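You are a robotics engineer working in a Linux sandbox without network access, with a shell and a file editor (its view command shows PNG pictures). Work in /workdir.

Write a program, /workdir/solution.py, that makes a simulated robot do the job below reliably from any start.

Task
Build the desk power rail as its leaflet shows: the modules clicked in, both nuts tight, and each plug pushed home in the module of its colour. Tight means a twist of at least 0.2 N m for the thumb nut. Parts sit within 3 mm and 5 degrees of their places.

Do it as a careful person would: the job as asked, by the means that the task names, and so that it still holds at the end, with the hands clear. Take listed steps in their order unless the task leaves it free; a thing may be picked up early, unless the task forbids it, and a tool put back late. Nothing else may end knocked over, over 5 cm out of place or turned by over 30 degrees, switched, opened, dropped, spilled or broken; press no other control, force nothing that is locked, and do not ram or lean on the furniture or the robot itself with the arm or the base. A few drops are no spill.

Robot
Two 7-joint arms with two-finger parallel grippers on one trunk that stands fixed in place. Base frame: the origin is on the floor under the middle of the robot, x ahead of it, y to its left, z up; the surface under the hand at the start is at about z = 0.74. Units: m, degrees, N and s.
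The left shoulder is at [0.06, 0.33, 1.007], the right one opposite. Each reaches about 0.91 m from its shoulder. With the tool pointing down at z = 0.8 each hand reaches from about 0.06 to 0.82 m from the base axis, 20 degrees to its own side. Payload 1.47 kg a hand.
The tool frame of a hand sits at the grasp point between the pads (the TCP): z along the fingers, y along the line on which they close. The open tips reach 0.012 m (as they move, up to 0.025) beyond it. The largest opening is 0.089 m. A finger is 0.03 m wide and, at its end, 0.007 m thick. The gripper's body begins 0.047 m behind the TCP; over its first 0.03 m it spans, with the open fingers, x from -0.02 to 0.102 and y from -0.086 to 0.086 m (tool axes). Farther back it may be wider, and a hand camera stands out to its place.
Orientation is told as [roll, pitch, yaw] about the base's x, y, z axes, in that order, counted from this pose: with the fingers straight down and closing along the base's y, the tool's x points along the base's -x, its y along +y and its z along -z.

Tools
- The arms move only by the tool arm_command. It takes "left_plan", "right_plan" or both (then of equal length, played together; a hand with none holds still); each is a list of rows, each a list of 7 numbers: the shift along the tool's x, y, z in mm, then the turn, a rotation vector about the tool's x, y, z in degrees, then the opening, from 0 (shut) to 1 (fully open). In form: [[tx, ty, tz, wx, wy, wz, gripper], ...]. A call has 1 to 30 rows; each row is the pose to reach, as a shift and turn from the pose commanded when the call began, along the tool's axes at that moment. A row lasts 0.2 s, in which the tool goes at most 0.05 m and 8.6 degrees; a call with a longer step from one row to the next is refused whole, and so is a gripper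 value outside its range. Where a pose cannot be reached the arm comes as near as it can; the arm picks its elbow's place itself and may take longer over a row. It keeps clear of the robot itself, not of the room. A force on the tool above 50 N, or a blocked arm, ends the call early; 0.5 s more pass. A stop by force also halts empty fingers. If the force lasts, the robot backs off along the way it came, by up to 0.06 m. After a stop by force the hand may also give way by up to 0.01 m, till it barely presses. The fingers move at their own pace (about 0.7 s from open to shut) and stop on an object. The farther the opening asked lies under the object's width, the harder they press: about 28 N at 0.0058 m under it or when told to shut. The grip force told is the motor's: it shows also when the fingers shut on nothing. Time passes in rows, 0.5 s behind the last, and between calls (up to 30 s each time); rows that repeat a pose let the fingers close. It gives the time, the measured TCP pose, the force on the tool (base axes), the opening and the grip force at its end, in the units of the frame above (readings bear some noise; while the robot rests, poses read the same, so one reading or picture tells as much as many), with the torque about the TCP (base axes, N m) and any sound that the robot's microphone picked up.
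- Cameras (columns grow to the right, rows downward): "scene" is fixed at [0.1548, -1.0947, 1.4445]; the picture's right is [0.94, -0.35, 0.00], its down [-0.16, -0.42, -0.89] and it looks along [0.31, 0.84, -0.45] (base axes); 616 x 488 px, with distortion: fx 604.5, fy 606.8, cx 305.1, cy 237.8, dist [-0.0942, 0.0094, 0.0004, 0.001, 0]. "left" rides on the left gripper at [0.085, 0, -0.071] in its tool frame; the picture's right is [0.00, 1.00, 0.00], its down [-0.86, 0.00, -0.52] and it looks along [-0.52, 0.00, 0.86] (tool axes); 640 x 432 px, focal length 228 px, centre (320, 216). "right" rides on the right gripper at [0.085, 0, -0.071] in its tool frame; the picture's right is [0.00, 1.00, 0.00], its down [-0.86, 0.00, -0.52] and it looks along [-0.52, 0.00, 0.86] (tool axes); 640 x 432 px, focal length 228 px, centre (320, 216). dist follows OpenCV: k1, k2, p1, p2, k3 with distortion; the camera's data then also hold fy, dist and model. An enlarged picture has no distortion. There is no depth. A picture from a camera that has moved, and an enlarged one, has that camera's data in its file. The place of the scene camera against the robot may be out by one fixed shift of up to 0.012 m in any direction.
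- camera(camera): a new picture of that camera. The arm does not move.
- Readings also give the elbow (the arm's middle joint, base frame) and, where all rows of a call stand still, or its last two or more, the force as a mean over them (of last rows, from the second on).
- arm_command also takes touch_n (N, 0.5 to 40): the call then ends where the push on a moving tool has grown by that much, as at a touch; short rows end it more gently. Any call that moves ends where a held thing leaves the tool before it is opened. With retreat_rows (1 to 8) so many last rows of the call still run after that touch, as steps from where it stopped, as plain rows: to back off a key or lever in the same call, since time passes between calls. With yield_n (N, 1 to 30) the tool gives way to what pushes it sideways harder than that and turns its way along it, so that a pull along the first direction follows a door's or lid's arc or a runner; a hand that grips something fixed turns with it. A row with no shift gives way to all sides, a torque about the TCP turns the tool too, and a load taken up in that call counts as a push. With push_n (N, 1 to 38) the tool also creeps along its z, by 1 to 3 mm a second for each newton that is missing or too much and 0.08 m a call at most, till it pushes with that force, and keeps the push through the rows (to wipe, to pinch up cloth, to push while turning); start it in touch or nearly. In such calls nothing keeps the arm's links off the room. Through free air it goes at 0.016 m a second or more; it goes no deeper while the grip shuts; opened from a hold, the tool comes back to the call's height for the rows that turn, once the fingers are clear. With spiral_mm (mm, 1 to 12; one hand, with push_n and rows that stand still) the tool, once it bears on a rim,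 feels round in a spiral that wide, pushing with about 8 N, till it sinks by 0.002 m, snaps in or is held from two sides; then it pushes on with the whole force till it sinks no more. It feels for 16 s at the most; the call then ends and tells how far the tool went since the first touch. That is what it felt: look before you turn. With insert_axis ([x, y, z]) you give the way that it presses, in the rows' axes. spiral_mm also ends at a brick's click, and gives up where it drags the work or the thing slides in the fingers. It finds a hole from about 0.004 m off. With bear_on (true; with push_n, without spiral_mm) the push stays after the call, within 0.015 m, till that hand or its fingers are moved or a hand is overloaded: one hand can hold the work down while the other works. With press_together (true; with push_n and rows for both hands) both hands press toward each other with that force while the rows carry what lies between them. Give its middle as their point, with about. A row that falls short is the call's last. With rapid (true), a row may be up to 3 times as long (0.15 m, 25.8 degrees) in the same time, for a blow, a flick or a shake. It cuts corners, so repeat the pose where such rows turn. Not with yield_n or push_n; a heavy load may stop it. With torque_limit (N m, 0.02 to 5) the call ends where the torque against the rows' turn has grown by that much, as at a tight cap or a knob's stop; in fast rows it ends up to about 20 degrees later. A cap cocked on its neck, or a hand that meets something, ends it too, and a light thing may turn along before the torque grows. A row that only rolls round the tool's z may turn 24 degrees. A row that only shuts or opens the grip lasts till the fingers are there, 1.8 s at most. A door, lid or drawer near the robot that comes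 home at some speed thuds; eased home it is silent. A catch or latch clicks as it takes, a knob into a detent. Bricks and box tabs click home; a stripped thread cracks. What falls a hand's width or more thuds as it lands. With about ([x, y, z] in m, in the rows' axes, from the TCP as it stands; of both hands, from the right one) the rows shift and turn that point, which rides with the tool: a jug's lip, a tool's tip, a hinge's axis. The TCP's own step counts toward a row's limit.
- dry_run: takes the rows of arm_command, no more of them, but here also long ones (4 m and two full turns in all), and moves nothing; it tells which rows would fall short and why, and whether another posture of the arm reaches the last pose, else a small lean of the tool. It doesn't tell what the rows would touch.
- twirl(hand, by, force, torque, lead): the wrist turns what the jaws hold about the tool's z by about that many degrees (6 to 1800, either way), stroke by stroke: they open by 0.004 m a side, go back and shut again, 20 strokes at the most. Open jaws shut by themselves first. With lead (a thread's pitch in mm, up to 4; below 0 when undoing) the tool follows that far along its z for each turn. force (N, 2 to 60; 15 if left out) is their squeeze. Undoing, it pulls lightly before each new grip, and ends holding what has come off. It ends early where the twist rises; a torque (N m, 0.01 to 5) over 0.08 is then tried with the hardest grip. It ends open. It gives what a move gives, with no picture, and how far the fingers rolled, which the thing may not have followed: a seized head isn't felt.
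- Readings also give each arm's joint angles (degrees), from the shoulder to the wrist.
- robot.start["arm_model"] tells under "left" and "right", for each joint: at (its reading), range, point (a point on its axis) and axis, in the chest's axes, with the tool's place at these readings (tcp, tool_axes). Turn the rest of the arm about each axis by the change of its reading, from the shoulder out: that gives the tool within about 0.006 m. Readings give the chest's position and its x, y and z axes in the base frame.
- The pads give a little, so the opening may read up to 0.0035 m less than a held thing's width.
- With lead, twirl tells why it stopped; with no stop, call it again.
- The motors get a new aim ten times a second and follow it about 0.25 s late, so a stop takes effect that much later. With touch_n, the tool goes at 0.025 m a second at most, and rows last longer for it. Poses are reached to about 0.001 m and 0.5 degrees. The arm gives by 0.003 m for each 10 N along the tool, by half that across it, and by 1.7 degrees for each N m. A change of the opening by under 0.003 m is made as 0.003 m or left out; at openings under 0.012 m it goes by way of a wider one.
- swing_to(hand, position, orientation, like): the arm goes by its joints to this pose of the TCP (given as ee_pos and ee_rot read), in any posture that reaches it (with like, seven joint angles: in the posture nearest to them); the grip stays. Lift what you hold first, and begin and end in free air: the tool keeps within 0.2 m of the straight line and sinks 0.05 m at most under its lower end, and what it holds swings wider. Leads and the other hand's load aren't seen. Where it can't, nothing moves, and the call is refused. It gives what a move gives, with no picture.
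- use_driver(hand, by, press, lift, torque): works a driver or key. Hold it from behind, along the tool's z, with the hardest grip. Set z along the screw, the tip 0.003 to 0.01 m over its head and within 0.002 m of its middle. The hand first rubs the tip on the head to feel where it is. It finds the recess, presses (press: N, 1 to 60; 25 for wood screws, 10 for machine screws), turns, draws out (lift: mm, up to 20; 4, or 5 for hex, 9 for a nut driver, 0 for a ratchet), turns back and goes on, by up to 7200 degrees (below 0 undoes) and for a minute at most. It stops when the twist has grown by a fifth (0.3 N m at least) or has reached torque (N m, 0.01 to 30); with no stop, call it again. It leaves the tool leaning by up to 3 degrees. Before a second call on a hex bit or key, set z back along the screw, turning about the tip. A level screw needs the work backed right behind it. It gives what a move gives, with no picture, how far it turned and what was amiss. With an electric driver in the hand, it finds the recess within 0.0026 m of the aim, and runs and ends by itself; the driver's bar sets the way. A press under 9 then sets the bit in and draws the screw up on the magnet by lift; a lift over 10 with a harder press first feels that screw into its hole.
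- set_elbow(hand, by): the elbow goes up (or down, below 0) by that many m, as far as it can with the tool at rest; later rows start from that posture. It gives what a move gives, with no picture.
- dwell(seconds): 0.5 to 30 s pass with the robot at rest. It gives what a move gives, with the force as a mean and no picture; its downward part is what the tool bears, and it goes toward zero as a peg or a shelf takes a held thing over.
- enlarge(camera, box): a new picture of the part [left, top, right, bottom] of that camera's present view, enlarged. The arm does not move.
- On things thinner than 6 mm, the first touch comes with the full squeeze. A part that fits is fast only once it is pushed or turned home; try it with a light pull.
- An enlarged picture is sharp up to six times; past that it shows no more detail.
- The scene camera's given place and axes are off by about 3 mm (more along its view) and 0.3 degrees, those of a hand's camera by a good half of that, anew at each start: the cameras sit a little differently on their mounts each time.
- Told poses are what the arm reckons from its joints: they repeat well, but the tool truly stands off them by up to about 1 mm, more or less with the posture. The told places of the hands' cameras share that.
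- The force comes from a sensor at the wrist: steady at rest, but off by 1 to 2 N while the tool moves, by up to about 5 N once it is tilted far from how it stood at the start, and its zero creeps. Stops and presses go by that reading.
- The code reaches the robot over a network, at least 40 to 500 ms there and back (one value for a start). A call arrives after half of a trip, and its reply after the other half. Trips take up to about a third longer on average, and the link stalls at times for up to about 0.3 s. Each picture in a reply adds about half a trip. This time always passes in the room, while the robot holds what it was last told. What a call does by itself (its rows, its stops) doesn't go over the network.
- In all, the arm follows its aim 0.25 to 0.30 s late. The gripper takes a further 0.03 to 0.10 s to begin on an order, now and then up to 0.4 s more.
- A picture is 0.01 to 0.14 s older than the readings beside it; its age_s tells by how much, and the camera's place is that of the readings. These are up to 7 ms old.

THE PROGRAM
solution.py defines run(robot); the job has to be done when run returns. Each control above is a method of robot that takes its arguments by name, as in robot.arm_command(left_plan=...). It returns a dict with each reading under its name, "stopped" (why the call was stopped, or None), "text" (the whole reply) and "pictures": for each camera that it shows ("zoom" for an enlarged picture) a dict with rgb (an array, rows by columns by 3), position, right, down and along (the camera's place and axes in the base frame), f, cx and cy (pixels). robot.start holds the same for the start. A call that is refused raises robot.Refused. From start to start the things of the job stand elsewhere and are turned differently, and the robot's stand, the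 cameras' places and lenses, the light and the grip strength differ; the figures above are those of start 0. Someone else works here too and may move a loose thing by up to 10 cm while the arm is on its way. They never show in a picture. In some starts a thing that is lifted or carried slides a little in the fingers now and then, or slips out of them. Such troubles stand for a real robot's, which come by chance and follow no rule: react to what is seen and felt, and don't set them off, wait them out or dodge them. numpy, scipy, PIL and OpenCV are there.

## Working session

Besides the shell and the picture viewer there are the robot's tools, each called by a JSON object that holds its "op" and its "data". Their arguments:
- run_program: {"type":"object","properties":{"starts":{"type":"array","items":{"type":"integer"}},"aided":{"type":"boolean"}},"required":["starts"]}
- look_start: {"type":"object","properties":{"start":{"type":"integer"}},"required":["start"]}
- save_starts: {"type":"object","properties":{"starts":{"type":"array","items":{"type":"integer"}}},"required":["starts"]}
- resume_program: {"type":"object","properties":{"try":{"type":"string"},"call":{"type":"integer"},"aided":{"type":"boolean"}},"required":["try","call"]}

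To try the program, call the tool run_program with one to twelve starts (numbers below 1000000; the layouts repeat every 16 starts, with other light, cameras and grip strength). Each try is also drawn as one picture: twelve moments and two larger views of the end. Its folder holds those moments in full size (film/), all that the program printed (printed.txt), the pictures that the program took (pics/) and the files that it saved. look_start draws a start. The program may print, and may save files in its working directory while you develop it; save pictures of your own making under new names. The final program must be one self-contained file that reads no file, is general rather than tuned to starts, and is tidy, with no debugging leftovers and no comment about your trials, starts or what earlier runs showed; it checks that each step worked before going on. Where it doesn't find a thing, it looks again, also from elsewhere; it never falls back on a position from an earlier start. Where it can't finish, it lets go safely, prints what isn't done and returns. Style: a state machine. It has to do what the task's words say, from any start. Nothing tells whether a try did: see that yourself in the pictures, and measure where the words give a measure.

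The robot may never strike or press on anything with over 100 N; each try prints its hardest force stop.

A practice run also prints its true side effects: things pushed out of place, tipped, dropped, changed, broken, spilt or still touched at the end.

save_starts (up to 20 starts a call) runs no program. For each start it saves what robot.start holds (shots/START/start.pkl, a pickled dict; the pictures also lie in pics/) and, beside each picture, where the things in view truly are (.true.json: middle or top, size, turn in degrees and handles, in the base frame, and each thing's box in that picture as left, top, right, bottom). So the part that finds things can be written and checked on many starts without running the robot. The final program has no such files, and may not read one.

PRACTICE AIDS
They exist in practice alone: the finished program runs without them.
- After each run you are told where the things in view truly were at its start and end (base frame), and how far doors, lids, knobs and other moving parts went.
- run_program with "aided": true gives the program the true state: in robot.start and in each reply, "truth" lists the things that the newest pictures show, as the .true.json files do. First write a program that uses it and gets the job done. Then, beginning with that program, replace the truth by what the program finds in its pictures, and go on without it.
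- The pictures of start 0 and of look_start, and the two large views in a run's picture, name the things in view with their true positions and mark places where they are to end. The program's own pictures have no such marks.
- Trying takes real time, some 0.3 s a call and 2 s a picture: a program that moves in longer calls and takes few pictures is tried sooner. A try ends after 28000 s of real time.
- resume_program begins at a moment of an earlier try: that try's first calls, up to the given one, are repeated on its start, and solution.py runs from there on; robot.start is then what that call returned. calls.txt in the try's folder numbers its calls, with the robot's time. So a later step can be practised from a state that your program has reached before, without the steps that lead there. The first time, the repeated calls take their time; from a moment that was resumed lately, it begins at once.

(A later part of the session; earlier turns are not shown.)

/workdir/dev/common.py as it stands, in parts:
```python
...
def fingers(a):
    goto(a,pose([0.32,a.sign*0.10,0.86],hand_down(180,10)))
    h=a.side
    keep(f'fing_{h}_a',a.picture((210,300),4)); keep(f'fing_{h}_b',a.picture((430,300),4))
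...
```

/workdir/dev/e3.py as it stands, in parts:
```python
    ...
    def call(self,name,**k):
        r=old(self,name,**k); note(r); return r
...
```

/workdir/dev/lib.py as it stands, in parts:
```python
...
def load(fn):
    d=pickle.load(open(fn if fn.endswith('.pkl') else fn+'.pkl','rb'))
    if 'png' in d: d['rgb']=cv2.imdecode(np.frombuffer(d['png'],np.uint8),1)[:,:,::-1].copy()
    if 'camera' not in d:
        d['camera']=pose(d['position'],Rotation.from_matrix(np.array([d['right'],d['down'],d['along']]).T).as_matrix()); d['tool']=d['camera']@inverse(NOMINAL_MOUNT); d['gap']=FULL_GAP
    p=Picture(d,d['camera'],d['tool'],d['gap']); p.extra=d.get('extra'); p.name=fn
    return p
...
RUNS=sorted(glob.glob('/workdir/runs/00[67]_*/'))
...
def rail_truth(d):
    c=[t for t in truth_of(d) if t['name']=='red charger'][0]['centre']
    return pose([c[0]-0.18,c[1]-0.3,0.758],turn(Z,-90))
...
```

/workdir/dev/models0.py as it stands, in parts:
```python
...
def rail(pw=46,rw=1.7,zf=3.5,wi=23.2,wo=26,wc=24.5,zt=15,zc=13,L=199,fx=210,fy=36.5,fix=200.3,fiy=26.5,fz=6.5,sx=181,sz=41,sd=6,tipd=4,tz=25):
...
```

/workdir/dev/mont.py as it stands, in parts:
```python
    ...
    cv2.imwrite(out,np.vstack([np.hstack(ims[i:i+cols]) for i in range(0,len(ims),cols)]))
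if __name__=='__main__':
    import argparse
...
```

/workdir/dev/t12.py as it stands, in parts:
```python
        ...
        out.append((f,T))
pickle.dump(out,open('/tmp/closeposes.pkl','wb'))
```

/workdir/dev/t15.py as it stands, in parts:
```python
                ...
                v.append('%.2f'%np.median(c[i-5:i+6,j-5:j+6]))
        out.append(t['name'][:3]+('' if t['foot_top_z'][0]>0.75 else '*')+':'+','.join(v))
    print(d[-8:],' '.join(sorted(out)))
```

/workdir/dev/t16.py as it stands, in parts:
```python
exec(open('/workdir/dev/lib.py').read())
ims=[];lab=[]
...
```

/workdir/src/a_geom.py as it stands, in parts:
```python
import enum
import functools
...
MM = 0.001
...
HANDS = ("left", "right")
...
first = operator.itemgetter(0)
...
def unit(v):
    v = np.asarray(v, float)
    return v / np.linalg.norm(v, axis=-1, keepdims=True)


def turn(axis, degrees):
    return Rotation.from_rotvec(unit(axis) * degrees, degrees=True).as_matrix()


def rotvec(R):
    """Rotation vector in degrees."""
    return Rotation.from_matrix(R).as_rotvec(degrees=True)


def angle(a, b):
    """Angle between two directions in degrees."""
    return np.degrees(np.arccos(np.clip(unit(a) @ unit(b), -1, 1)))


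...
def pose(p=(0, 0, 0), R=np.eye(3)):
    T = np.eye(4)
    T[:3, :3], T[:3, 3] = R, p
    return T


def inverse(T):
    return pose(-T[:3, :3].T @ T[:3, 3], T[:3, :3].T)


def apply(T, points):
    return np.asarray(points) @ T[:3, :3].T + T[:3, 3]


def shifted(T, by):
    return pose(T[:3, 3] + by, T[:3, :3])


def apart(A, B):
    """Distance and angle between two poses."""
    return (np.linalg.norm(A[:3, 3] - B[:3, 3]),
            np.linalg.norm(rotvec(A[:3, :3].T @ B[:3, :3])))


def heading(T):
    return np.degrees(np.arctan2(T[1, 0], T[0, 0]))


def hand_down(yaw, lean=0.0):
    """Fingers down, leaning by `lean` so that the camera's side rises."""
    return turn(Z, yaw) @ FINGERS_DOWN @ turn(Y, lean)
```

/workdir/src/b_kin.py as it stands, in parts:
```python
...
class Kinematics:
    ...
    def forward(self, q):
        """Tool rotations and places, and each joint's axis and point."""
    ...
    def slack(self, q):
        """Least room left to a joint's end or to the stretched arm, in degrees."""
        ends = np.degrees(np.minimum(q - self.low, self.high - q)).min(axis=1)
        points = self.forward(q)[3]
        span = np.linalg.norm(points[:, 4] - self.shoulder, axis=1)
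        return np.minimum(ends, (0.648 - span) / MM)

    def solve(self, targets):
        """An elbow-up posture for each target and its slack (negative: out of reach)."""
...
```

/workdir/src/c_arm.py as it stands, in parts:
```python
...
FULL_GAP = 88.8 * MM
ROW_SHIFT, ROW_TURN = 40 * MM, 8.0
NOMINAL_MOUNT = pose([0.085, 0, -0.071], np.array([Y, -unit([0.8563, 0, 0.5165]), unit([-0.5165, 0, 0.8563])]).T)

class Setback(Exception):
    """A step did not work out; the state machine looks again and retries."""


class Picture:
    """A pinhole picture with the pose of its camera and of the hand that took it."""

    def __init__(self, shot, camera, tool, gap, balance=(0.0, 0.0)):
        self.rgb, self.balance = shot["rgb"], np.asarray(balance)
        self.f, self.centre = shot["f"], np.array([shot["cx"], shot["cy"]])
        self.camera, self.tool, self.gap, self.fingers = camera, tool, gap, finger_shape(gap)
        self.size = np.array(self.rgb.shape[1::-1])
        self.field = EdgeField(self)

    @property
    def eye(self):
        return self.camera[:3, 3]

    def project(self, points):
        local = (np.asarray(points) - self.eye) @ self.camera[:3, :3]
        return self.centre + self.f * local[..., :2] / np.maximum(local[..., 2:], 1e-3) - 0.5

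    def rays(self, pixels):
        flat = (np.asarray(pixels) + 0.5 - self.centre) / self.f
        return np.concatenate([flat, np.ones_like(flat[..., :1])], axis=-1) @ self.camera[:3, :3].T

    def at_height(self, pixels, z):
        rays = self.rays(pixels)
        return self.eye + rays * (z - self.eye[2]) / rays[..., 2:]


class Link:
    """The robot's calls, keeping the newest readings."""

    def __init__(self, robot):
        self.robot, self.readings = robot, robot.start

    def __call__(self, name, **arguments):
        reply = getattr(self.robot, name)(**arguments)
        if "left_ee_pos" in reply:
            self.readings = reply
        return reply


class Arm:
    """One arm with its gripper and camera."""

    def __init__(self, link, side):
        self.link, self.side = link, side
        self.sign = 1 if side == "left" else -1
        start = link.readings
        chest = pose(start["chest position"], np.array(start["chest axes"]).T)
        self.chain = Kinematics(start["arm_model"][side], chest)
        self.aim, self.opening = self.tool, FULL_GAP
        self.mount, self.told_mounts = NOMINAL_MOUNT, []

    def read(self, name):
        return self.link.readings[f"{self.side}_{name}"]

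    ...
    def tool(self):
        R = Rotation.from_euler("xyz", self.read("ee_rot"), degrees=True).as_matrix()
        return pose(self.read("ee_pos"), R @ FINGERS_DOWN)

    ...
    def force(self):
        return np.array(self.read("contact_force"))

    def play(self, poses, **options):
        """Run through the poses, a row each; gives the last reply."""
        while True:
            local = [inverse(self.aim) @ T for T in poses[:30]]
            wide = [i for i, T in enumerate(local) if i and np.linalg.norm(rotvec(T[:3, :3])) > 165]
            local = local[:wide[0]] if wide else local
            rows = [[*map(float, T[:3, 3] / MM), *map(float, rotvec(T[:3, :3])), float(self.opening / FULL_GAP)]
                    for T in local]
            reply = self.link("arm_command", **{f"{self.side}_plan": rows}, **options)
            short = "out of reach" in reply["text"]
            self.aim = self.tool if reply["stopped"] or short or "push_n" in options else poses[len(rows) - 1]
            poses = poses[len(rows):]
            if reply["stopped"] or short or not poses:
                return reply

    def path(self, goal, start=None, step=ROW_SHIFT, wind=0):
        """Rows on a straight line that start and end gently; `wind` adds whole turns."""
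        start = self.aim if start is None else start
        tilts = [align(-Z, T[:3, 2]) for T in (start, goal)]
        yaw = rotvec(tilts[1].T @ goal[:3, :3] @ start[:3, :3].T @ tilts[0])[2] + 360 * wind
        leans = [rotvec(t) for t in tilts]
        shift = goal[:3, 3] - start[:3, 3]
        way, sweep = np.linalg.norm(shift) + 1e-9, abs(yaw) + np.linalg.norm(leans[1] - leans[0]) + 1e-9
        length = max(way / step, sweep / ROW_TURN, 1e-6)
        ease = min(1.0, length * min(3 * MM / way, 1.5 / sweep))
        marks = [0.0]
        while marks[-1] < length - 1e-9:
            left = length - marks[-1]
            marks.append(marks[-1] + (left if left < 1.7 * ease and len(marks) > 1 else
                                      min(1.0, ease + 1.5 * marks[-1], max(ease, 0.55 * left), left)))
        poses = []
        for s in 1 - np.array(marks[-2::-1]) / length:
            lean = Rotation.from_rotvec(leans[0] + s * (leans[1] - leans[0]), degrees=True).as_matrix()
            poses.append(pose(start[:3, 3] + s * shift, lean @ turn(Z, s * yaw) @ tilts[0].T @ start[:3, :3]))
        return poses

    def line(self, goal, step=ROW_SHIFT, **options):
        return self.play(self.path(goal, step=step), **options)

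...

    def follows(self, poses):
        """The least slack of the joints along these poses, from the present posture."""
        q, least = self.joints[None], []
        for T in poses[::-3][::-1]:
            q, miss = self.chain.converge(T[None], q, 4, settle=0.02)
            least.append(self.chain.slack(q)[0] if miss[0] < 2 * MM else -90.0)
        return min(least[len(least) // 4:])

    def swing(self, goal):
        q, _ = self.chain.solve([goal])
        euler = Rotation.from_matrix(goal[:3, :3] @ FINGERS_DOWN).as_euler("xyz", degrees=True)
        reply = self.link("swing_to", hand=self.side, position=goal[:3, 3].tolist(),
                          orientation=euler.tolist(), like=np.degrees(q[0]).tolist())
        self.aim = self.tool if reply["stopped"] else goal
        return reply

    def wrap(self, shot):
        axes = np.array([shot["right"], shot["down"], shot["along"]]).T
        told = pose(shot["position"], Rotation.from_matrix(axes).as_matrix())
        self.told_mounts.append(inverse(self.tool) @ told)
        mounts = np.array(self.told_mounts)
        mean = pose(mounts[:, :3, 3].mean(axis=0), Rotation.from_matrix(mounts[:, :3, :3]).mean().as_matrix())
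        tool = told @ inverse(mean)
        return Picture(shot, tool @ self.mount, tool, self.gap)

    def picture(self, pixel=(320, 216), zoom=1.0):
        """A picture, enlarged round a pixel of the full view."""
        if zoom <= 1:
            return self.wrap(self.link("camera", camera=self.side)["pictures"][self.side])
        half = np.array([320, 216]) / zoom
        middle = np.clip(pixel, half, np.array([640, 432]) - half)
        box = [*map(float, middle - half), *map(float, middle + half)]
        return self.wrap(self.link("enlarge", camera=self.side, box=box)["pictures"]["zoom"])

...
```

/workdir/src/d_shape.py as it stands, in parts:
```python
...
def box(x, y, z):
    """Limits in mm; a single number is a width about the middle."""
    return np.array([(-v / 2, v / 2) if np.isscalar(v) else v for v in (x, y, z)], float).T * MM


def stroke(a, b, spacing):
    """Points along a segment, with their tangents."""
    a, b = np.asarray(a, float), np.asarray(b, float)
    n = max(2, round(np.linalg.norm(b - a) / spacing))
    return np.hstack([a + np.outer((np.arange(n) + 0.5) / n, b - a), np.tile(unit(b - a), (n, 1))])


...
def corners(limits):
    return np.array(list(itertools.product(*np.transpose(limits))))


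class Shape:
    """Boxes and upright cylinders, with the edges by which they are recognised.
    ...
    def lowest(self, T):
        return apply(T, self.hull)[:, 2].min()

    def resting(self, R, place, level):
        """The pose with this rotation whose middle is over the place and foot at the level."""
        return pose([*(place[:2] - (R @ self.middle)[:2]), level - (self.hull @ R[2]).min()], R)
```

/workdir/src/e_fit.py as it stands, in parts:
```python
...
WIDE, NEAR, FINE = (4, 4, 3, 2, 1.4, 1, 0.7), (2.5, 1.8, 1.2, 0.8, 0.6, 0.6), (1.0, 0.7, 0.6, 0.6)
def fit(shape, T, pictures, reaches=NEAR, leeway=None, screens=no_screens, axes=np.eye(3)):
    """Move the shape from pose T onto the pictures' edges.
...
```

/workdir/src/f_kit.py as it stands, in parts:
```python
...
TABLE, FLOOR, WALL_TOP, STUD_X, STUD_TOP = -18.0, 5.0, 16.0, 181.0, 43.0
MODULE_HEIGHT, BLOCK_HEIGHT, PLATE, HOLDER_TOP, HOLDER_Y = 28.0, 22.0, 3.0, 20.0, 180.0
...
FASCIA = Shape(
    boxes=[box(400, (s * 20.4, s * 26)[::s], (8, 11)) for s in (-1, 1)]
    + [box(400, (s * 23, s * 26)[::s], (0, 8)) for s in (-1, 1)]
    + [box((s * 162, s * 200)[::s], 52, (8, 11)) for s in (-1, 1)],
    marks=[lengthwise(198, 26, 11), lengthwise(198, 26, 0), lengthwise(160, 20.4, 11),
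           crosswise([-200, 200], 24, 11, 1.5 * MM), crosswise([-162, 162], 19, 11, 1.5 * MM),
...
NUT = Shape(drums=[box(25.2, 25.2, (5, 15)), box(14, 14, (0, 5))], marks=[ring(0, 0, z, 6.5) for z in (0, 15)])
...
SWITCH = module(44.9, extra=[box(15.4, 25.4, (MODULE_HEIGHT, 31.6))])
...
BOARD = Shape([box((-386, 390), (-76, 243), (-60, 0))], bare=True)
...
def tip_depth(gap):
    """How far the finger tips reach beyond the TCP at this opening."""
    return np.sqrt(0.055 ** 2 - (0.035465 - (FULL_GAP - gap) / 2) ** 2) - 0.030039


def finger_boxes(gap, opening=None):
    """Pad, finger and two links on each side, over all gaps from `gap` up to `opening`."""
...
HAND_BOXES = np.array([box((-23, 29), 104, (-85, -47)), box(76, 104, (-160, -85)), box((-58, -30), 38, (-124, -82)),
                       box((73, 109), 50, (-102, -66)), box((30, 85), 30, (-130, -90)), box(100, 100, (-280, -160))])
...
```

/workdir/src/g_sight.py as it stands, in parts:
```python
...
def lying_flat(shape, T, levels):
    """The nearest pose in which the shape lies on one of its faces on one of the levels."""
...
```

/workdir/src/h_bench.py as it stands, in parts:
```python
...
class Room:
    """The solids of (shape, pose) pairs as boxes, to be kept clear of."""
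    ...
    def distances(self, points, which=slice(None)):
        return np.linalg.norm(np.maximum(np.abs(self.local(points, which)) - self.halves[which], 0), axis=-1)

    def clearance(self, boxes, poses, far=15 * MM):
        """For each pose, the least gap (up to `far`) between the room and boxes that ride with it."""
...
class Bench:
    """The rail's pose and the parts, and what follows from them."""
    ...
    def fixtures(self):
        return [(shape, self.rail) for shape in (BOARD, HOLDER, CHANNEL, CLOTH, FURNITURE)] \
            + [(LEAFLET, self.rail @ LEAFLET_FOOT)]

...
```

```bash
cd /workdir; python3 - <<'E'
s=open('src/c_arm.py').read()
i=s.index('class Setback'); j=s.index('class Picture')
s=s[:i]+'''class Setback(Exception):
    """A step did not work out; the state machine looks again and retries."""


class Dropped(Setback):
    """The part has left the fingers."""


'''+s[j:]
i=s.index('class Link:'); j=s.index('class Arm:')
s=s[:i]+'''class Link:
    """The robot's calls, keeping the newest readings and a count of the snaps heard."""

    def __init__(self, robot):
        self.robot, self.readings, self.snaps = robot, robot.start, 0

    def __call__(self, name, **arguments):
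        try:
            reply = getattr(self.robot, name)(**arguments)
        except self.robot.Refused as refusal:
            raise Setback(f"{name} was refused: {refusal}") from refusal
        if "left_ee_pos" in reply:
            self.readings = reply
        self.snaps += any(line.startswith("heard") and "snap" in line for line in reply["text"].splitlines())
        return reply


'''+s[j:]
s=s.replace('''        self.mount, self.told_mounts = NOMINAL_MOUNT, []
''','''        self.mount, self.told_mounts, self.balance = NOMINAL_MOUNT, [], np.zeros(2)
''')
i=s.index('    def play('); j=s.index('    def path(')
s=s[:i]+'''    def play(self, poses, **options):
        """Run through the poses, a row each; tells whether a touch or a search ended the call."""
        while poses:
            local = [inverse(self.aim) @ T for T in poses[:30]]
            wide = [i for i, T in enumerate(local) if i and np.linalg.norm(rotvec(T[:3, :3])) > 165]
            rows = [[*map(float, T[:3, 3] / MM), *map(float, rotvec(T[:3, :3])), float(self.opening / FULL_GAP)]
                    for T in local[:min(wide, default=30)]]
            reply = self.link("arm_command", **{f"{self.side}_plan": rows}, **options)
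            self.aim, poses, stop = poses[len(rows) - 1], poses[len(rows):], reply["stopped"] or ""
            if "on the row's line" in stop:
                self.aim = pose(self.tool[:3, 3], self.aim[:3, :3])
            elif stop or "out of reach" in reply["text"] or "push_n" in options:
                self.aim = self.tool
            if "left the tool" in stop:
                raise Dropped("the part slipped from the fingers")
            if "out of reach" in reply["text"] or stop and not options:
                raise Setback(stop or "a pose was out of reach")
            if stop:
                return True
        return False

'''+s[j:]
i=s.index('    def line('); j=s.index('    def follows(')
s=s[:i]+'''    def arrive(self, poses):
        """Play a path through free air, and make up for what the aim has drifted under load."""
        self.play(poses)
        shift, twist = apart(self.tool, poses[-1])
        if shift > 1.8 * MM or twist > 1.2:
            self.aim = self.tool if twist > 1.2 else pose(self.tool[:3, 3], self.aim[:3, :3])
            self.play(self.path(poses[-1]))

    def line(self, goal):
        self.arrive(self.path(goal))

    def feel(self, shift, force=4):
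        """Shift the tool slowly until it touches something; tells whether it did."""
        return self.play(self.path(shifted(self.aim, shift), step=5 * MM), touch_n=force)

    def push(self, force, **options):
        """Bear straight down with this force."""
        down = self.aim[:3, :3].T @ -Z
        self.play([self.aim] * 6, push_n=force, insert_axis=down.tolist(), **options)

    def unload(self):
        """Take back the arm's wind-up after a push."""
        self.play(self.path(shifted(self.aim, max(self.force[2], 0) * 0.45 * MM * Z)))
        self.aim = pose(self.tool[:3, 3], self.aim[:3, :3])

    def set_opening(self, gap):
        gap = float(np.clip(gap, 0, FULL_GAP))
        if abs(gap - self.opening) > 1 * MM:
            self.opening = gap
            self.play([self.aim])

'''+s[j:]
s=s.replace('''        reply = self.link("swing_to", hand=self.side, position=goal[:3, 3].tolist(),
                          orientation=euler.tolist(), like=np.degrees(q[0]).tolist())
        self.aim = self.tool if reply["stopped"] else goal
        return reply
''','''        reply = self.link("swing_to", hand=self.side, position=goal[:3, 3].tolist(),
                          orientation=euler.tolist(), like=np.degrees(q[0]).tolist())
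        self.aim = self.tool if reply["stopped"] else goal

    def twirl(self, degrees, **options):
        """Turn a nut stroke by stroke; tells whether the twist rose to the torque asked for."""
        reply = self.link("twirl", hand=self.side, by=degrees, **options)
        self.aim, self.opening = self.tool, self.gap
        return "rose to the torque" in reply["text"]
''')
s=s.replace("return Picture(shot, tool @ self.mount, tool, self.gap)","return Picture(shot, tool @ self.mount, tool, self.gap, self.balance)")
s=s.replace('''        half = np.array([320, 216]) / zoom
''','''        half = np.array([320, 216]) / zoom
''')
s+='''
    def calibrate(self):
        """Find how the camera sits on the hand, from the edges of the open finger tips."""
        pictures = [self.picture((column, 300), 4) for column in (210, 430)]
        for picture in pictures:
            picture.camera = NOMINAL_MOUNT
        starts = [pose(NOMINAL_MOUNT[:3, 2] * k * MM) for k in (-3, 0, 3)]
        score, T = max((fit(FINGER_TIPS, T, pictures, WIDE + FINE, (5, 5, 5, 0.15, 0.15, 0.15))[::-1] for T in starts), key=first)
        if score > 0.3:
            self.mount = inverse(T) @ NOMINAL_MOUNT
        return score > 0.3
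'''
open('src/c_arm.py','w').write(s)

s=open('src/f_kit.py').read()
s+='''

FINGER_TIPS = Shape([box(1, 1, (-60, -59))], bare=True, marks=[
    stroke(np.array(a) * [MM, s * MM, MM], np.array(b) * [MM, s * MM, MM], spacing * MM) for s in (-1, 1)
    for a, b, spacing in (((16.3, 50.8, -2), (16.3, 50.8, 8), 0.5), ((15.3, 47.2, 10.6), (15.3, 49.8, 10.6), 0.15),
                          ((-11, 44.4, 11), (11, 44.4, 11), 1.0), ((-15, 44.4, -8), (-15, 44.4, 7), 0.8))])
'''
open('src/f_kit.py','w').write(s)
s=open('src/b_kin.py').read()
s=s.replace('''        """Least room left to a joint's end or to the stretched arm, in degrees."""
        ends = np.degrees(np.minimum(q - self.low, self.high - q)).min(axis=1)
        points = self.forward(q)[3]
        span = np.linalg.norm(points[:, 4] - self.shoulder, axis=1)
        return np.minimum(ends, (0.648 - span) / MM)
''','''        """Least room left to a joint's end (degrees) or to the stretched or folded arm (mm)."""
        ends = np.degrees(np.minimum(q - self.low, self.high - q)).min(axis=1)
        wrist = self.forward(q)[3][:, 4] - self.shoulder
        stretch, fold = 0.648 - np.linalg.norm(wrist, axis=1), np.hypot(*wrist[:, :2].T) - 0.17
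        return np.minimum(ends, np.minimum(stretch, fold) / MM)
''')
open('src/b_kin.py','w').write(s)
E
cat > src/i_plan.py <<'E'


# ------------------------------------------------------ planning grasps and moves

PAD_WIDTH, HOVER = 32.6 * MM, 45 * MM
LEAN_RANGE, DROP_ANGLE = (-35, 64), 15

# For each kind of part: the axes along which the fingers may close as it goes in, how far the hand
# may lean then, the height (mm) above its seat at which it is lined up, and the height at which it
# rests once it has found its way in.
Fitting = collections.namedtuple("Fitting", "axes lean entry rest")
FITTINGS = {"module": Fitting("y", 16, 32, 4.0), "block": Fitting("xy", 21, 42, 1.8), "fascia": Fitting("y", 11, 29, 2.2),
            "nut": Fitting("xy", 26, 17, 8.5), "plug": Fitting("xy", 61, 21, 6.5)}

# `hold` is the tool's pose in the part's frame, `goal` the pose that the part is to be given.
Move = collections.namedtuple("Move", "part arm hold width opening goal final")


def hand_boxes(gap, opening=None):
    return np.concatenate([finger_boxes(gap, opening), HAND_BOXES])


def tilts(poses):
    return np.degrees(np.arccos(np.clip(-poses[..., 2, 2], -1, 1)))


def way_out(tool):
    """The direction nearest to straight up in which the fingers slide off a part."""
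    return unit(Z - tool[2, 1] * tool[:3, 1])


def raised(poses, height):
    return np.array([shifted(T, height * way_out(T)) for T in poses])


@functools.cache
def holds(shape):
    """For each line along which the fingers can close: its name, the width, tool poses and their costs."""
    if shape is NUT:
        lines = [("x", turn(Z, yaw), 25.2 * MM, box(0, 1, (5, 15))) for yaw in range(0, 180, 30)]
    elif shape is FASCIA:
        lines = [("y", turn(Z, 90), 52 * MM, box(0, 50, (0, 11)))]
    else:
        size = shape.bounds[1] - shape.bounds[0]
        lines = []
        for axis, name in enumerate("xy" if shape.rounding or shape is SWITCH else "xyz"):
            wide = np.array([b for b in shape.boxes if axis == 2 or b[1, axis] - b[0, axis] > size[axis] - 1.5 * MM])
            face = np.array([wide[:, 0].min(axis=0), wide[:, 1].max(axis=0)])
            lines.append((name, np.roll(np.eye(3), -axis, axis=1), size[axis], np.roll(face, -axis, axis=1)))
    groups = []
    for name, axes, width, face in lines:
        centre, size = axes @ face.mean(axis=0), face[1] - face[0]
        points = np.array(list(itertools.product([0], *[np.linspace(-0.47, 0.47, 14)] * 2))) * size @ axes.T
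        shifts = np.array(list(itertools.product(np.arange(-10.5, 11, 1.75), [0], np.arange(-14, 12, 1.5)))) * MM
        poses, costs = [], []
        for side, spin in itertools.product((1, -1), range(0, 360, 5)):
            closing, approach = side * axes[:, 0], turn(axes[:, 0], spin) @ -axes[:, 2]
            R = np.column_stack([np.cross(closing, approach), closing, approach])
            local = points @ R - shifts[:, None]
            cover = ((np.abs(local[..., 0]) < PAD_WIDTH / 2) & (local[..., 2] < 0)).mean(axis=1)
            keep = cover > (0.32 if shape is NUT else 0.2)
            poses += [pose(centre + R @ (shift - tip_depth(width) * Z), R) for shift in shifts[keep]]
            costs += list(1.5 * np.maximum(0.7 - cover[keep], 0) + np.abs(shifts[keep] / MM) @ [0.02, 0, 0.004])
        groups.append((name, width, np.array(poses), np.array(costs)))
    return groups


def best_of_each_turn(poses, costs):
    """Indices of the cheapest pose for each rotation, the cheapest first."""
    order = np.argsort(costs)
    keys = np.round(poses[order, :3, :3].reshape(len(order), 9), 3) + 0.0
    return order[np.sort(np.unique(keys, axis=0, return_index=True)[1])]


def tightness(gaps):
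    """The cost of passing close to things; infinite where the hand would touch."""
    return np.where(gaps > 1.2 * MM, 0.8 * (1 - np.minimum(gaps / (4.5 * MM), 1)), np.inf)


class Planner:
    """Chooses grasps, resting places, viewpoints and routes that are clear and in reach."""

    def __init__(self, bench, arms):
        self.bench, self.arms = bench, arms
        self.chance, self.whim = np.random.default_rng(0), 0.0

    def vary(self, count):
        """Noise on costs, so that a retry is not the same try again."""
        return self.whim * self.chance.random(count)

    @staticmethod
    def strain(arm, poses, height=HOVER):
        """The cost of an arm's posture at these poses and above them; infinite out of reach."""
        slack = arm.chain.solve(np.concatenate([poses, raised(poses, height)]))[1].reshape(2, -1).min(axis=0)
        return np.where(slack > 5, np.maximum(30 - slack, 0) / 30, np.inf)

    def grasps(self, part, margin):
        """The clear grasps of a part where it lies, in groups as `holds` gives them."""
        room = self.bench.room(part)
        for name, width, poses, costs in holds(part.shape):
            tools = part.pose @ poses
            tips = tools[:, 2, 3] + tip_depth(width) * tools[:, 2, 2] - np.abs(tools[:, 2, 0]) * (PAD_WIDTH / 2 - 2 * MM)
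            keep = (tilts(tools) < 62) & (np.abs(tools[:, 2, 1]) < 0.62) & (tips > part.shape.lowest(part.pose))
            if keep.any():
                tools = tools[keep]
                cost = costs[keep] + tightness(room.clearance(hand_boxes(width, width + margin), tools, 5 * MM))
                cost += 0.012 * tilts(tools) + np.abs(tools[:, 2, 1]) + self.vary(len(cost))
                if np.isfinite(cost).any():
                    yield name, width, poses[keep][np.isfinite(cost)], cost[np.isfinite(cost)]

    def seats(self, part):
        """The poses in which a part counts as being in its place."""
        step = 30 if part.kind == "nut" else 360 if part.label or part.kind == "plug" else 180
        return [self.bench.seat(part) @ pose(R=turn(Z, yaw)) for yaw in range(0, 360, step)]

    def direct(self, part, grasps, margin):
        """The best move that takes a part straight to its seat, or None."""
        fitting, room, options = FITTINGS[part.kind], self.bench.room(part), []
        for (name, width, poses, costs), seat in itertools.product(grasps, self.seats(part)):
            keep = tilts(seat @ poses) < fitting.lean
            if name in fitting.axes and keep.any():
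                tools = seat @ poses[keep]
                cost = costs[keep] + tightness(room.clearance(hand_boxes(width, width + 8 * MM), tools, 5 * MM))
                cost += 0.05 * tilts(tools) - 0.15 * tools[:, :3, 0] @ seat[:3, 0] * (part.kind == "module")
                options += [(cost[i], poses[keep][i], width, seat) for i in best_of_each_turn(tools, cost) if np.isfinite(cost[i])]
        options = sorted(options, key=first)[:150]
        if not options:
            return None
        costs, poses, widths, seats = map(np.array, zip(*options))
        totals = np.array([costs + self.strain(arm, part.pose @ poses) + 1.5 * self.strain(arm, seats @ poses)
                           + 0.3 * (arm.sign * part.pose[1, 3] < 0) for arm in self.arms])
        a, i = np.unravel_index(totals.argmin(), totals.shape)
        if np.isfinite(totals[a, i]):
            return Move(part, self.arms[a], poses[i], widths[i], widths[i] + margin, seats[i], True)

    @staticmethod
    def set_downs(part, width, poses):
        """For each face that these grasps can bring down: the hand's leans and their costs."""
        closing = poses[0, :3, 1]
        across = Z if abs(closing[2]) < 0.5 else X
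        hand = np.vstack([corners(b) for b in hand_boxes(width)])
        for up in (turn(closing, spin) @ across for spin in (0, 90, 180, 270)):
            rise = abs(up[2]) if part.kind == "block" else up[2]
            if part.kind == "plug" and abs(rise) > 0.5 or part.kind == "fascia" and rise < 0.5:
                continue
            wanted = np.degrees(np.arctan2(poses[:, :3, 0] @ up, -poses[:, :3, 2] @ up))
            for slant in (0, 0.5 * DROP_ANGLE, DROP_ANGLE):
                leans = wanted - slant * np.sign(wanted)
                tool_up = np.column_stack([np.sin(np.radians(leans)), 0 * leans, -np.cos(np.radians(leans))])
                part_up = np.einsum("njk,nk->nj", poses[:, :3, :3], tool_up)
                gaps = (tool_up @ hand.T).min(axis=1) + (poses[:, :3, 3] * part_up).sum(axis=1) \
                    - (part_up @ part.shape.hull.T).min(axis=1)
                costs = 10 * (1 - rise) + 0.5 * abs(up[1]) + 0.012 * np.abs(leans) + 0.025 * slant + tightness(gaps)
                yield leans, np.where((leans > LEAN_RANGE[0]) & (leans < LEAN_RANGE[1]), costs, np.inf)

    def resting_place(self, part, arm, hold, width, lean, start):
        """A free pose on the table for the part in this hold, where an arm that reaches its seat can take it."""
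        bench, seat = self.bench, self.bench.seat(part)
        room, level = bench.room(part), bench.rail[2, 3] + TABLE * MM
        spots = apply(bench.rail, np.array(list(itertools.product(range(-300, 301, 50), (-145, -205), [TABLE]))) * MM)
        others = Room(bench.known(part) + [(BOARD, bench.rail)])
        spots = spots[others.distances(spots).min(axis=1) > 55 * MM + (part.shape.radius if part.kind == "fascia" else 0) / 8]
        above = np.array([pose(p + 0.03 * Z, hand_down(180)) for p in (seat[:3, 3] + 0.03 * Z, *spots)])
        strains = np.array([self.strain(other, above) for other in self.arms])
        onward = (strains[:, :1] + strains[:, 1:]).min(axis=0) + 2 * np.linalg.norm(spots - seat[:3, 3], axis=1)
        goals = np.array([part.shape.resting(hand_down(yaw, lean) @ hold[:3, :3].T, spot, level)
                          for spot in spots for yaw in range(0, 360, 30)]).reshape(-1, 4, 4)
        tools = goals @ hold
        costs = np.repeat(onward, 12) + 2 * np.linalg.norm(tools[:, :3, 3] - start[:3, 3], axis=1) + self.vary(len(tools))
        costs += 0.1 * (1 - tools[:, :3, 1] @ start[:3, 1]) + np.where(others.clearance(part.shape.solids, goals) > 12 * MM, 0, np.inf)
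        costs += 3 * tightness(others.clearance(hand_boxes(width, width + 12 * MM), tools) / 3)
        costs += np.where(room.clearance(HAND_BOXES, tools) > 4 * MM, 0, np.inf)
        keep = np.isfinite(costs)
        if keep.any():
            costs = costs[keep] + 1.5 * self.strain(arm, tools[keep])
            if np.isfinite(costs.min()):
                return goals[keep][costs.argmin()]

    def transfer(self, part, grasps, margin):
        """The best move that sets a part down on the table, as nearly upright as can be, or None."""
        options = []
        for _, width, poses, costs in grasps:
            for leans, extra in self.set_downs(part, width, poses):
                options += [(costs[i] + extra[i], poses[i], width, leans[i])
                            for i in best_of_each_turn(poses, costs + extra) if np.isfinite(extra[i])]
        if not options:
            return None
        costs, poses, widths, leans = map(np.array, zip(*sorted(options, key=first)[:600]))
        totals = np.array([costs + self.strain(arm, part.pose @ poses) + 0.3 * (arm.sign * part.pose[1, 3] < 0) for arm in self.arms])
        for a, i in list(zip(*np.unravel_index(np.argsort(totals, axis=None), totals.shape)))[:8]:
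            if np.isfinite(totals[a, i]):
                goal = self.resting_place(part, self.arms[a], poses[i], widths[i], leans[i], part.pose @ poses[i])
                if goal is not None:
                    return Move(part, self.arms[a], poses[i], widths[i], widths[i] + margin, goal, False)

    def next_move(self, part, may_seat=True):
        """A move that brings the part to its seat or nearer to being seated, or None."""
        for margin in (14 * MM, 7 * MM):
            grasps = list(self.grasps(part, margin))
            move = may_seat and self.direct(part, grasps, margin) or self.transfer(part, grasps, margin)
            if move:
                return move

    def put_away(self, move):
        """A place on the table for a part that is already in the hand, or None."""
        part, start = move.part, move.arm.tool
        ways = [(costs[0], leans[0]) for leans, costs in self.set_downs(part, move.width, move.hold[None])]
        for cost, lean in sorted(ways)[:3]:
            goal = self.resting_place(part, move.arm, move.hold, move.width, lean if np.isfinite(cost) else 0, start)
            if goal is not None:
                return move._replace(goal=goal, final=False)

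    def viewpoints(self, place, height=0.2, baseline=0.16):
        """An arm and two poses of its tool from which the camera sees the place."""
        options = []
        jitter = 0.08 * (self.vary(3) - self.whim / 2)
        for yaw, lean, back in itertools.product((180, 135, -135, 90, -90), (15, 30, 45), (0, 0.05, 0.1, 0.15)):
            R = hand_down(yaw, lean)
            eyes = place + jitter + np.array([[-back, side * baseline / 2, height] for side in (-1, 1)])
            local = (place - eyes) @ R @ NOMINAL_MOUNT[:3, :3]
            if (np.abs(local[:, :2] / local[:, 2:] - [0, -0.3]) < [0.8, 0.36]).all():
                options.append((abs(yaw % 360 - 180) / 90 + lean / 45 + 8 * back, [pose(eye - R @ NOMINAL_MOUNT[:3, 3], R) for eye in eyes]))
        costs, pairs = map(np.array, zip(*options))
        tools = pairs.reshape(-1, 4, 4)
        blocked = np.where(self.bench.room().clearance(hand_boxes(FULL_GAP), tools) > 14 * MM, 0, np.inf)
        totals = np.array([costs + (self.strain(arm, tools, 0) + blocked).reshape(-1, 2).sum(axis=1)
                           + 0.3 * (arm.sign * place[1] < 0) for arm in self.arms])
        a, i = np.unravel_index(totals.argmin(), totals.shape)
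        if not np.isfinite(totals[a, i]):
            raise Setback("no view of the place is in reach")
        return self.arms[a], sorted(pairs[i], key=lambda T: apart(T, self.arms[a].aim)[0])

    def route(self, arm, goal, load=None):
        """Rows that go up, across and down to the goal, no higher than it takes to be clear."""
        room = self.bench.room(*([load.part] if load else [])) if self.bench.rail is not None else None
        start, step, best = arm.aim, 25 * MM if load else ROW_SHIFT, (-np.inf, None)
        for lift in np.array([0, 12, 25, 40, 60, 85, 120, 160]) * MM:
            top = min(start[2, 3], goal[2, 3]) + lift
            up, over = (shifted(T, max(top - T[2, 3], 0) * Z) for T in (start, goal))
            for wind in (0, -1, 1):
                across = np.array([up, *arm.path(over, up, 15 * MM, wind)])
                if room and (room.clearance(hand_boxes(arm.gap), across).min() < 12 * MM or
                             load and room.clearance(load.part.shape.solids, across @ inverse(load.hold)).min() < 12 * MM):
                    continue
                rows = [T for a, b, w in ((start, up, 0), (up, over, wind), (over, goal, 0))
                        if w or apart(a, b)[0] > 0.5 * MM or apart(a, b)[1] > 0.3 for T in arm.path(b, a, step, w)] or [goal]
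                slack = arm.follows(rows)
                best = max(best, (slack, rows), key=first)
                if slack > 4:
                    return rows
        if best[0] > -20:
            return best[1]
E
sed -i 's/^import enum/import collections\nimport enum/' src/a_geom.py
sed -i "s/\[a-h\]_/[a-i]_/" dev/lib.py
cat > dev/t17.py <<'E'
exec(open('/workdir/dev/lib.py').read())
import json
class Fake:
    def __init__(s,st): s.readings=st
def truth(s):
    seen={}
    for c in ['scene','left','right']:
        for t in json.load(open(f'/workdir/shots/{s}/pics/000_{c}.true.json'))['things']: seen[(t['name'],tuple(t['centre']))]=t
    return list(seen.values())
known={(RUNS.index(os.path.dirname(f)+'/'),):0 for f,T in []}
closeposes=pickle.load(open('/tmp/closeposes.pkl','rb'))
def make_bench(s):
    tr=truth(s); b=Bench(); c=[t for t in tr if t['name']=='red charger'][0]['centre']; b.rail=pose([c[0]-0.18,c[1]-0.3,0.758],turn(Z,-90))
    for p in b.parts:
        if p.kind=='plug': p.pose=b.rail@pose(np.array([p.stand,HOLDER_Y,HOLDER_TOP])*MM); continue
        ts=sorted([t for t in tr if p.name.endswith(t['name'].replace('rail ',''))],key=lambda t:-t['centre'][1]); t=ts[p.name.startswith('second')]
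        c=np.array(t['centre']); best=None
        # guess the attitude from tilt, yaw and height span
        for az in range(0,360,5):
            for spin in range(0,360,5) if 2<t['tilt']<178 else [0]:
                R=turn(Z,az)@turn(Y,t['tilt'])@turn(Z,spin); T=pose(c-R@p.shape.middle,R)
                z=apply(T,corners(p.shape.bounds))[:,2]; e=abs(z.min()-t['foot_top_z'][0])/MM
                if e>2: continue
                h=heading(T) if abs(R[2,0])<0.98 else np.degrees(np.arctan2(R[1,2],R[0,2]))+90
                e+=abs((h-t['yaw']+180)%360-180)/5
                if best is None or e<best[0]+1:
                    e+=max(0,-Room(b.fixtures()).clearance(p.shape.solids,[T])[0]/MM-1)*2 if t['tilt']%90 else 0
                    if best is None or e<best[0]: best=(e,T)
        p.pose=best[1] if best else p.shape.resting(np.eye(3),c,0.758)
    for f,T in closeposes:
        if int(f.split('start')[1].split('/')[0])%16==s:
            p=min(b.parts,key=lambda p:np.linalg.norm(p.middle-T[:3,3])); p.pose=T
    return b
if __name__=='__main__':
  for s in map(int,sys.argv[1:]):
    fn=f'/tmp/bench{s}.pkl'
    if not os.path.exists(fn): b=make_bench(s); pickle.dump((b.rail,[p.pose for p in b.parts]),open(fn,'wb'))
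    b=Bench(); b.rail,ps=pickle.load(open(fn,'rb'))
    for p,T in zip(b.parts,ps): p.pose=T
    st=pickle.load(open(f'/workdir/shots/{s}/start.pkl','rb')); link=Fake(st); arms=[Arm(link,h) for h in HANDS]; P=Planner(b,arms)
    out=[]; t0=time.time(); n=0
    for p in b.parts:
        seq=[]
        for k in range(5):
            try: P.viewpoints(p.middle)
            except Setback: seq.append('NOVIEW')
            m=P.next_move(p); n+=1
            if m is None: seq.append('NONE'); break
            a,c=p.pose@m.hold,m.goal@m.hold
            seq.append('%s%.0f>%.0f%s'%(m.arm.side[0].upper(),tilts(a)*np.sign(a[2,0]+1e-6),tilts(c)*np.sign(c[2,0]+1e-6),'' if m.opening-m.width>0.01 else '!'))
            if m.final: p.pose=m.goal; p.placed=True; break
            p.pose=lying_flat(p.shape,m.goal,[0.74]); seq[-1]+='(%.0f)'%angle(p.pose[:3,2],Z)
        else: seq.append('LOOP')
        if not p.placed: p.pose=b.seat(p)
        out.append(p.name.replace('first ','1').replace('second ','2')[:4]+':'+','.join(seq))
    print(s,'%d moves %.0fs'%(n,time.time()-t0),' '.join(out),flush=True)
E
export OMP_NUM_THREADS=1 OPENBLAS_NUM_THREADS=1; (python3 dev/t17.py 0 2 > /tmp/c.txt 2>&1 &  python3 dev/t17.py 1 5 > /tmp/s.txt 2>&1; wait); cat /tmp/c.txt /tmp/s.txt
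```

```text
0 27 moves 65s swit:L0>0 1whi:L0>0 2whi:L-0>0 red :L-0>0 blan:R40>-30(0),R0>0 usb :L-28>60(0),R0>0 phon:R-0>0(90),R-15>60(0),L0>0 netw:R-20>55(0),L0>0 audi:R-16>60(0),L0>0 vide:R-15>60(0),L0>0 1end:R15>15 2end:R0>0 fasc:L0>0 1thu:R-2>0(0),L0>0 2thu:R3>5 red :L-2>0 usb :L0>0 netw:L0>0 vide:L0>0
2 28 moves 50s swit:L-0>0 1whi:L-0>0 2whi:L-0>0 red :L39>0 blan:R-15>60(0),L0>0 usb :R-15>60(0),L0>0 phon:R-15>60(0),L0>0 netw:R-15>60(0),L0>0 audi:L0>0(90),R-15>60(0),L0>0 vide:R-15>60(0),L0>0 1end:L15>15 2end:R0>0 fasc:L0>0 1thu:R-15>60(90),L-15>60(0),L0>0 2thu:R0>0 red :L0>0 usb :L0>0 netw:L0>0 vide:L0>0
1 24 moves 58s swit:L0>0 1whi:L0>0 2whi:R0>0 red :R5>5 blan:R-15>60(0),L0>0 usb :R0>0 phon:R-40>35(90),R-15>60(0),R0>0 netw:R0>0 audi:R-15>60(0),R0>0 vide:R-15>60(0),R0>0 1end:R5>5 2end:R5>5 fasc:R0>0 1thu:R0>0 2thu:R0>0 red :L0>0 usb :L0>0 netw:L5>5 vide:L15>15
5 26 moves 56s swit:L-0>0 1whi:L-41>30(0),L0>0 2whi:L-0>0 red :L0>0 blan:R-0>0 usb :R21>60(0),L0>0 phon:R-15>60(0),L0>0 netw:R-30>60(0),L0>0 audi:R-15>60(0),L0>0 vide:R-15>60(0),L0>0 1end:L0>0 2end:R10>10 fasc:L0>0 1thu:R-5>-5(0),L0>0 2thu:R-0>0 red :L0>0 usb :L0>0 netw:L0>0 vide:L0>0
```

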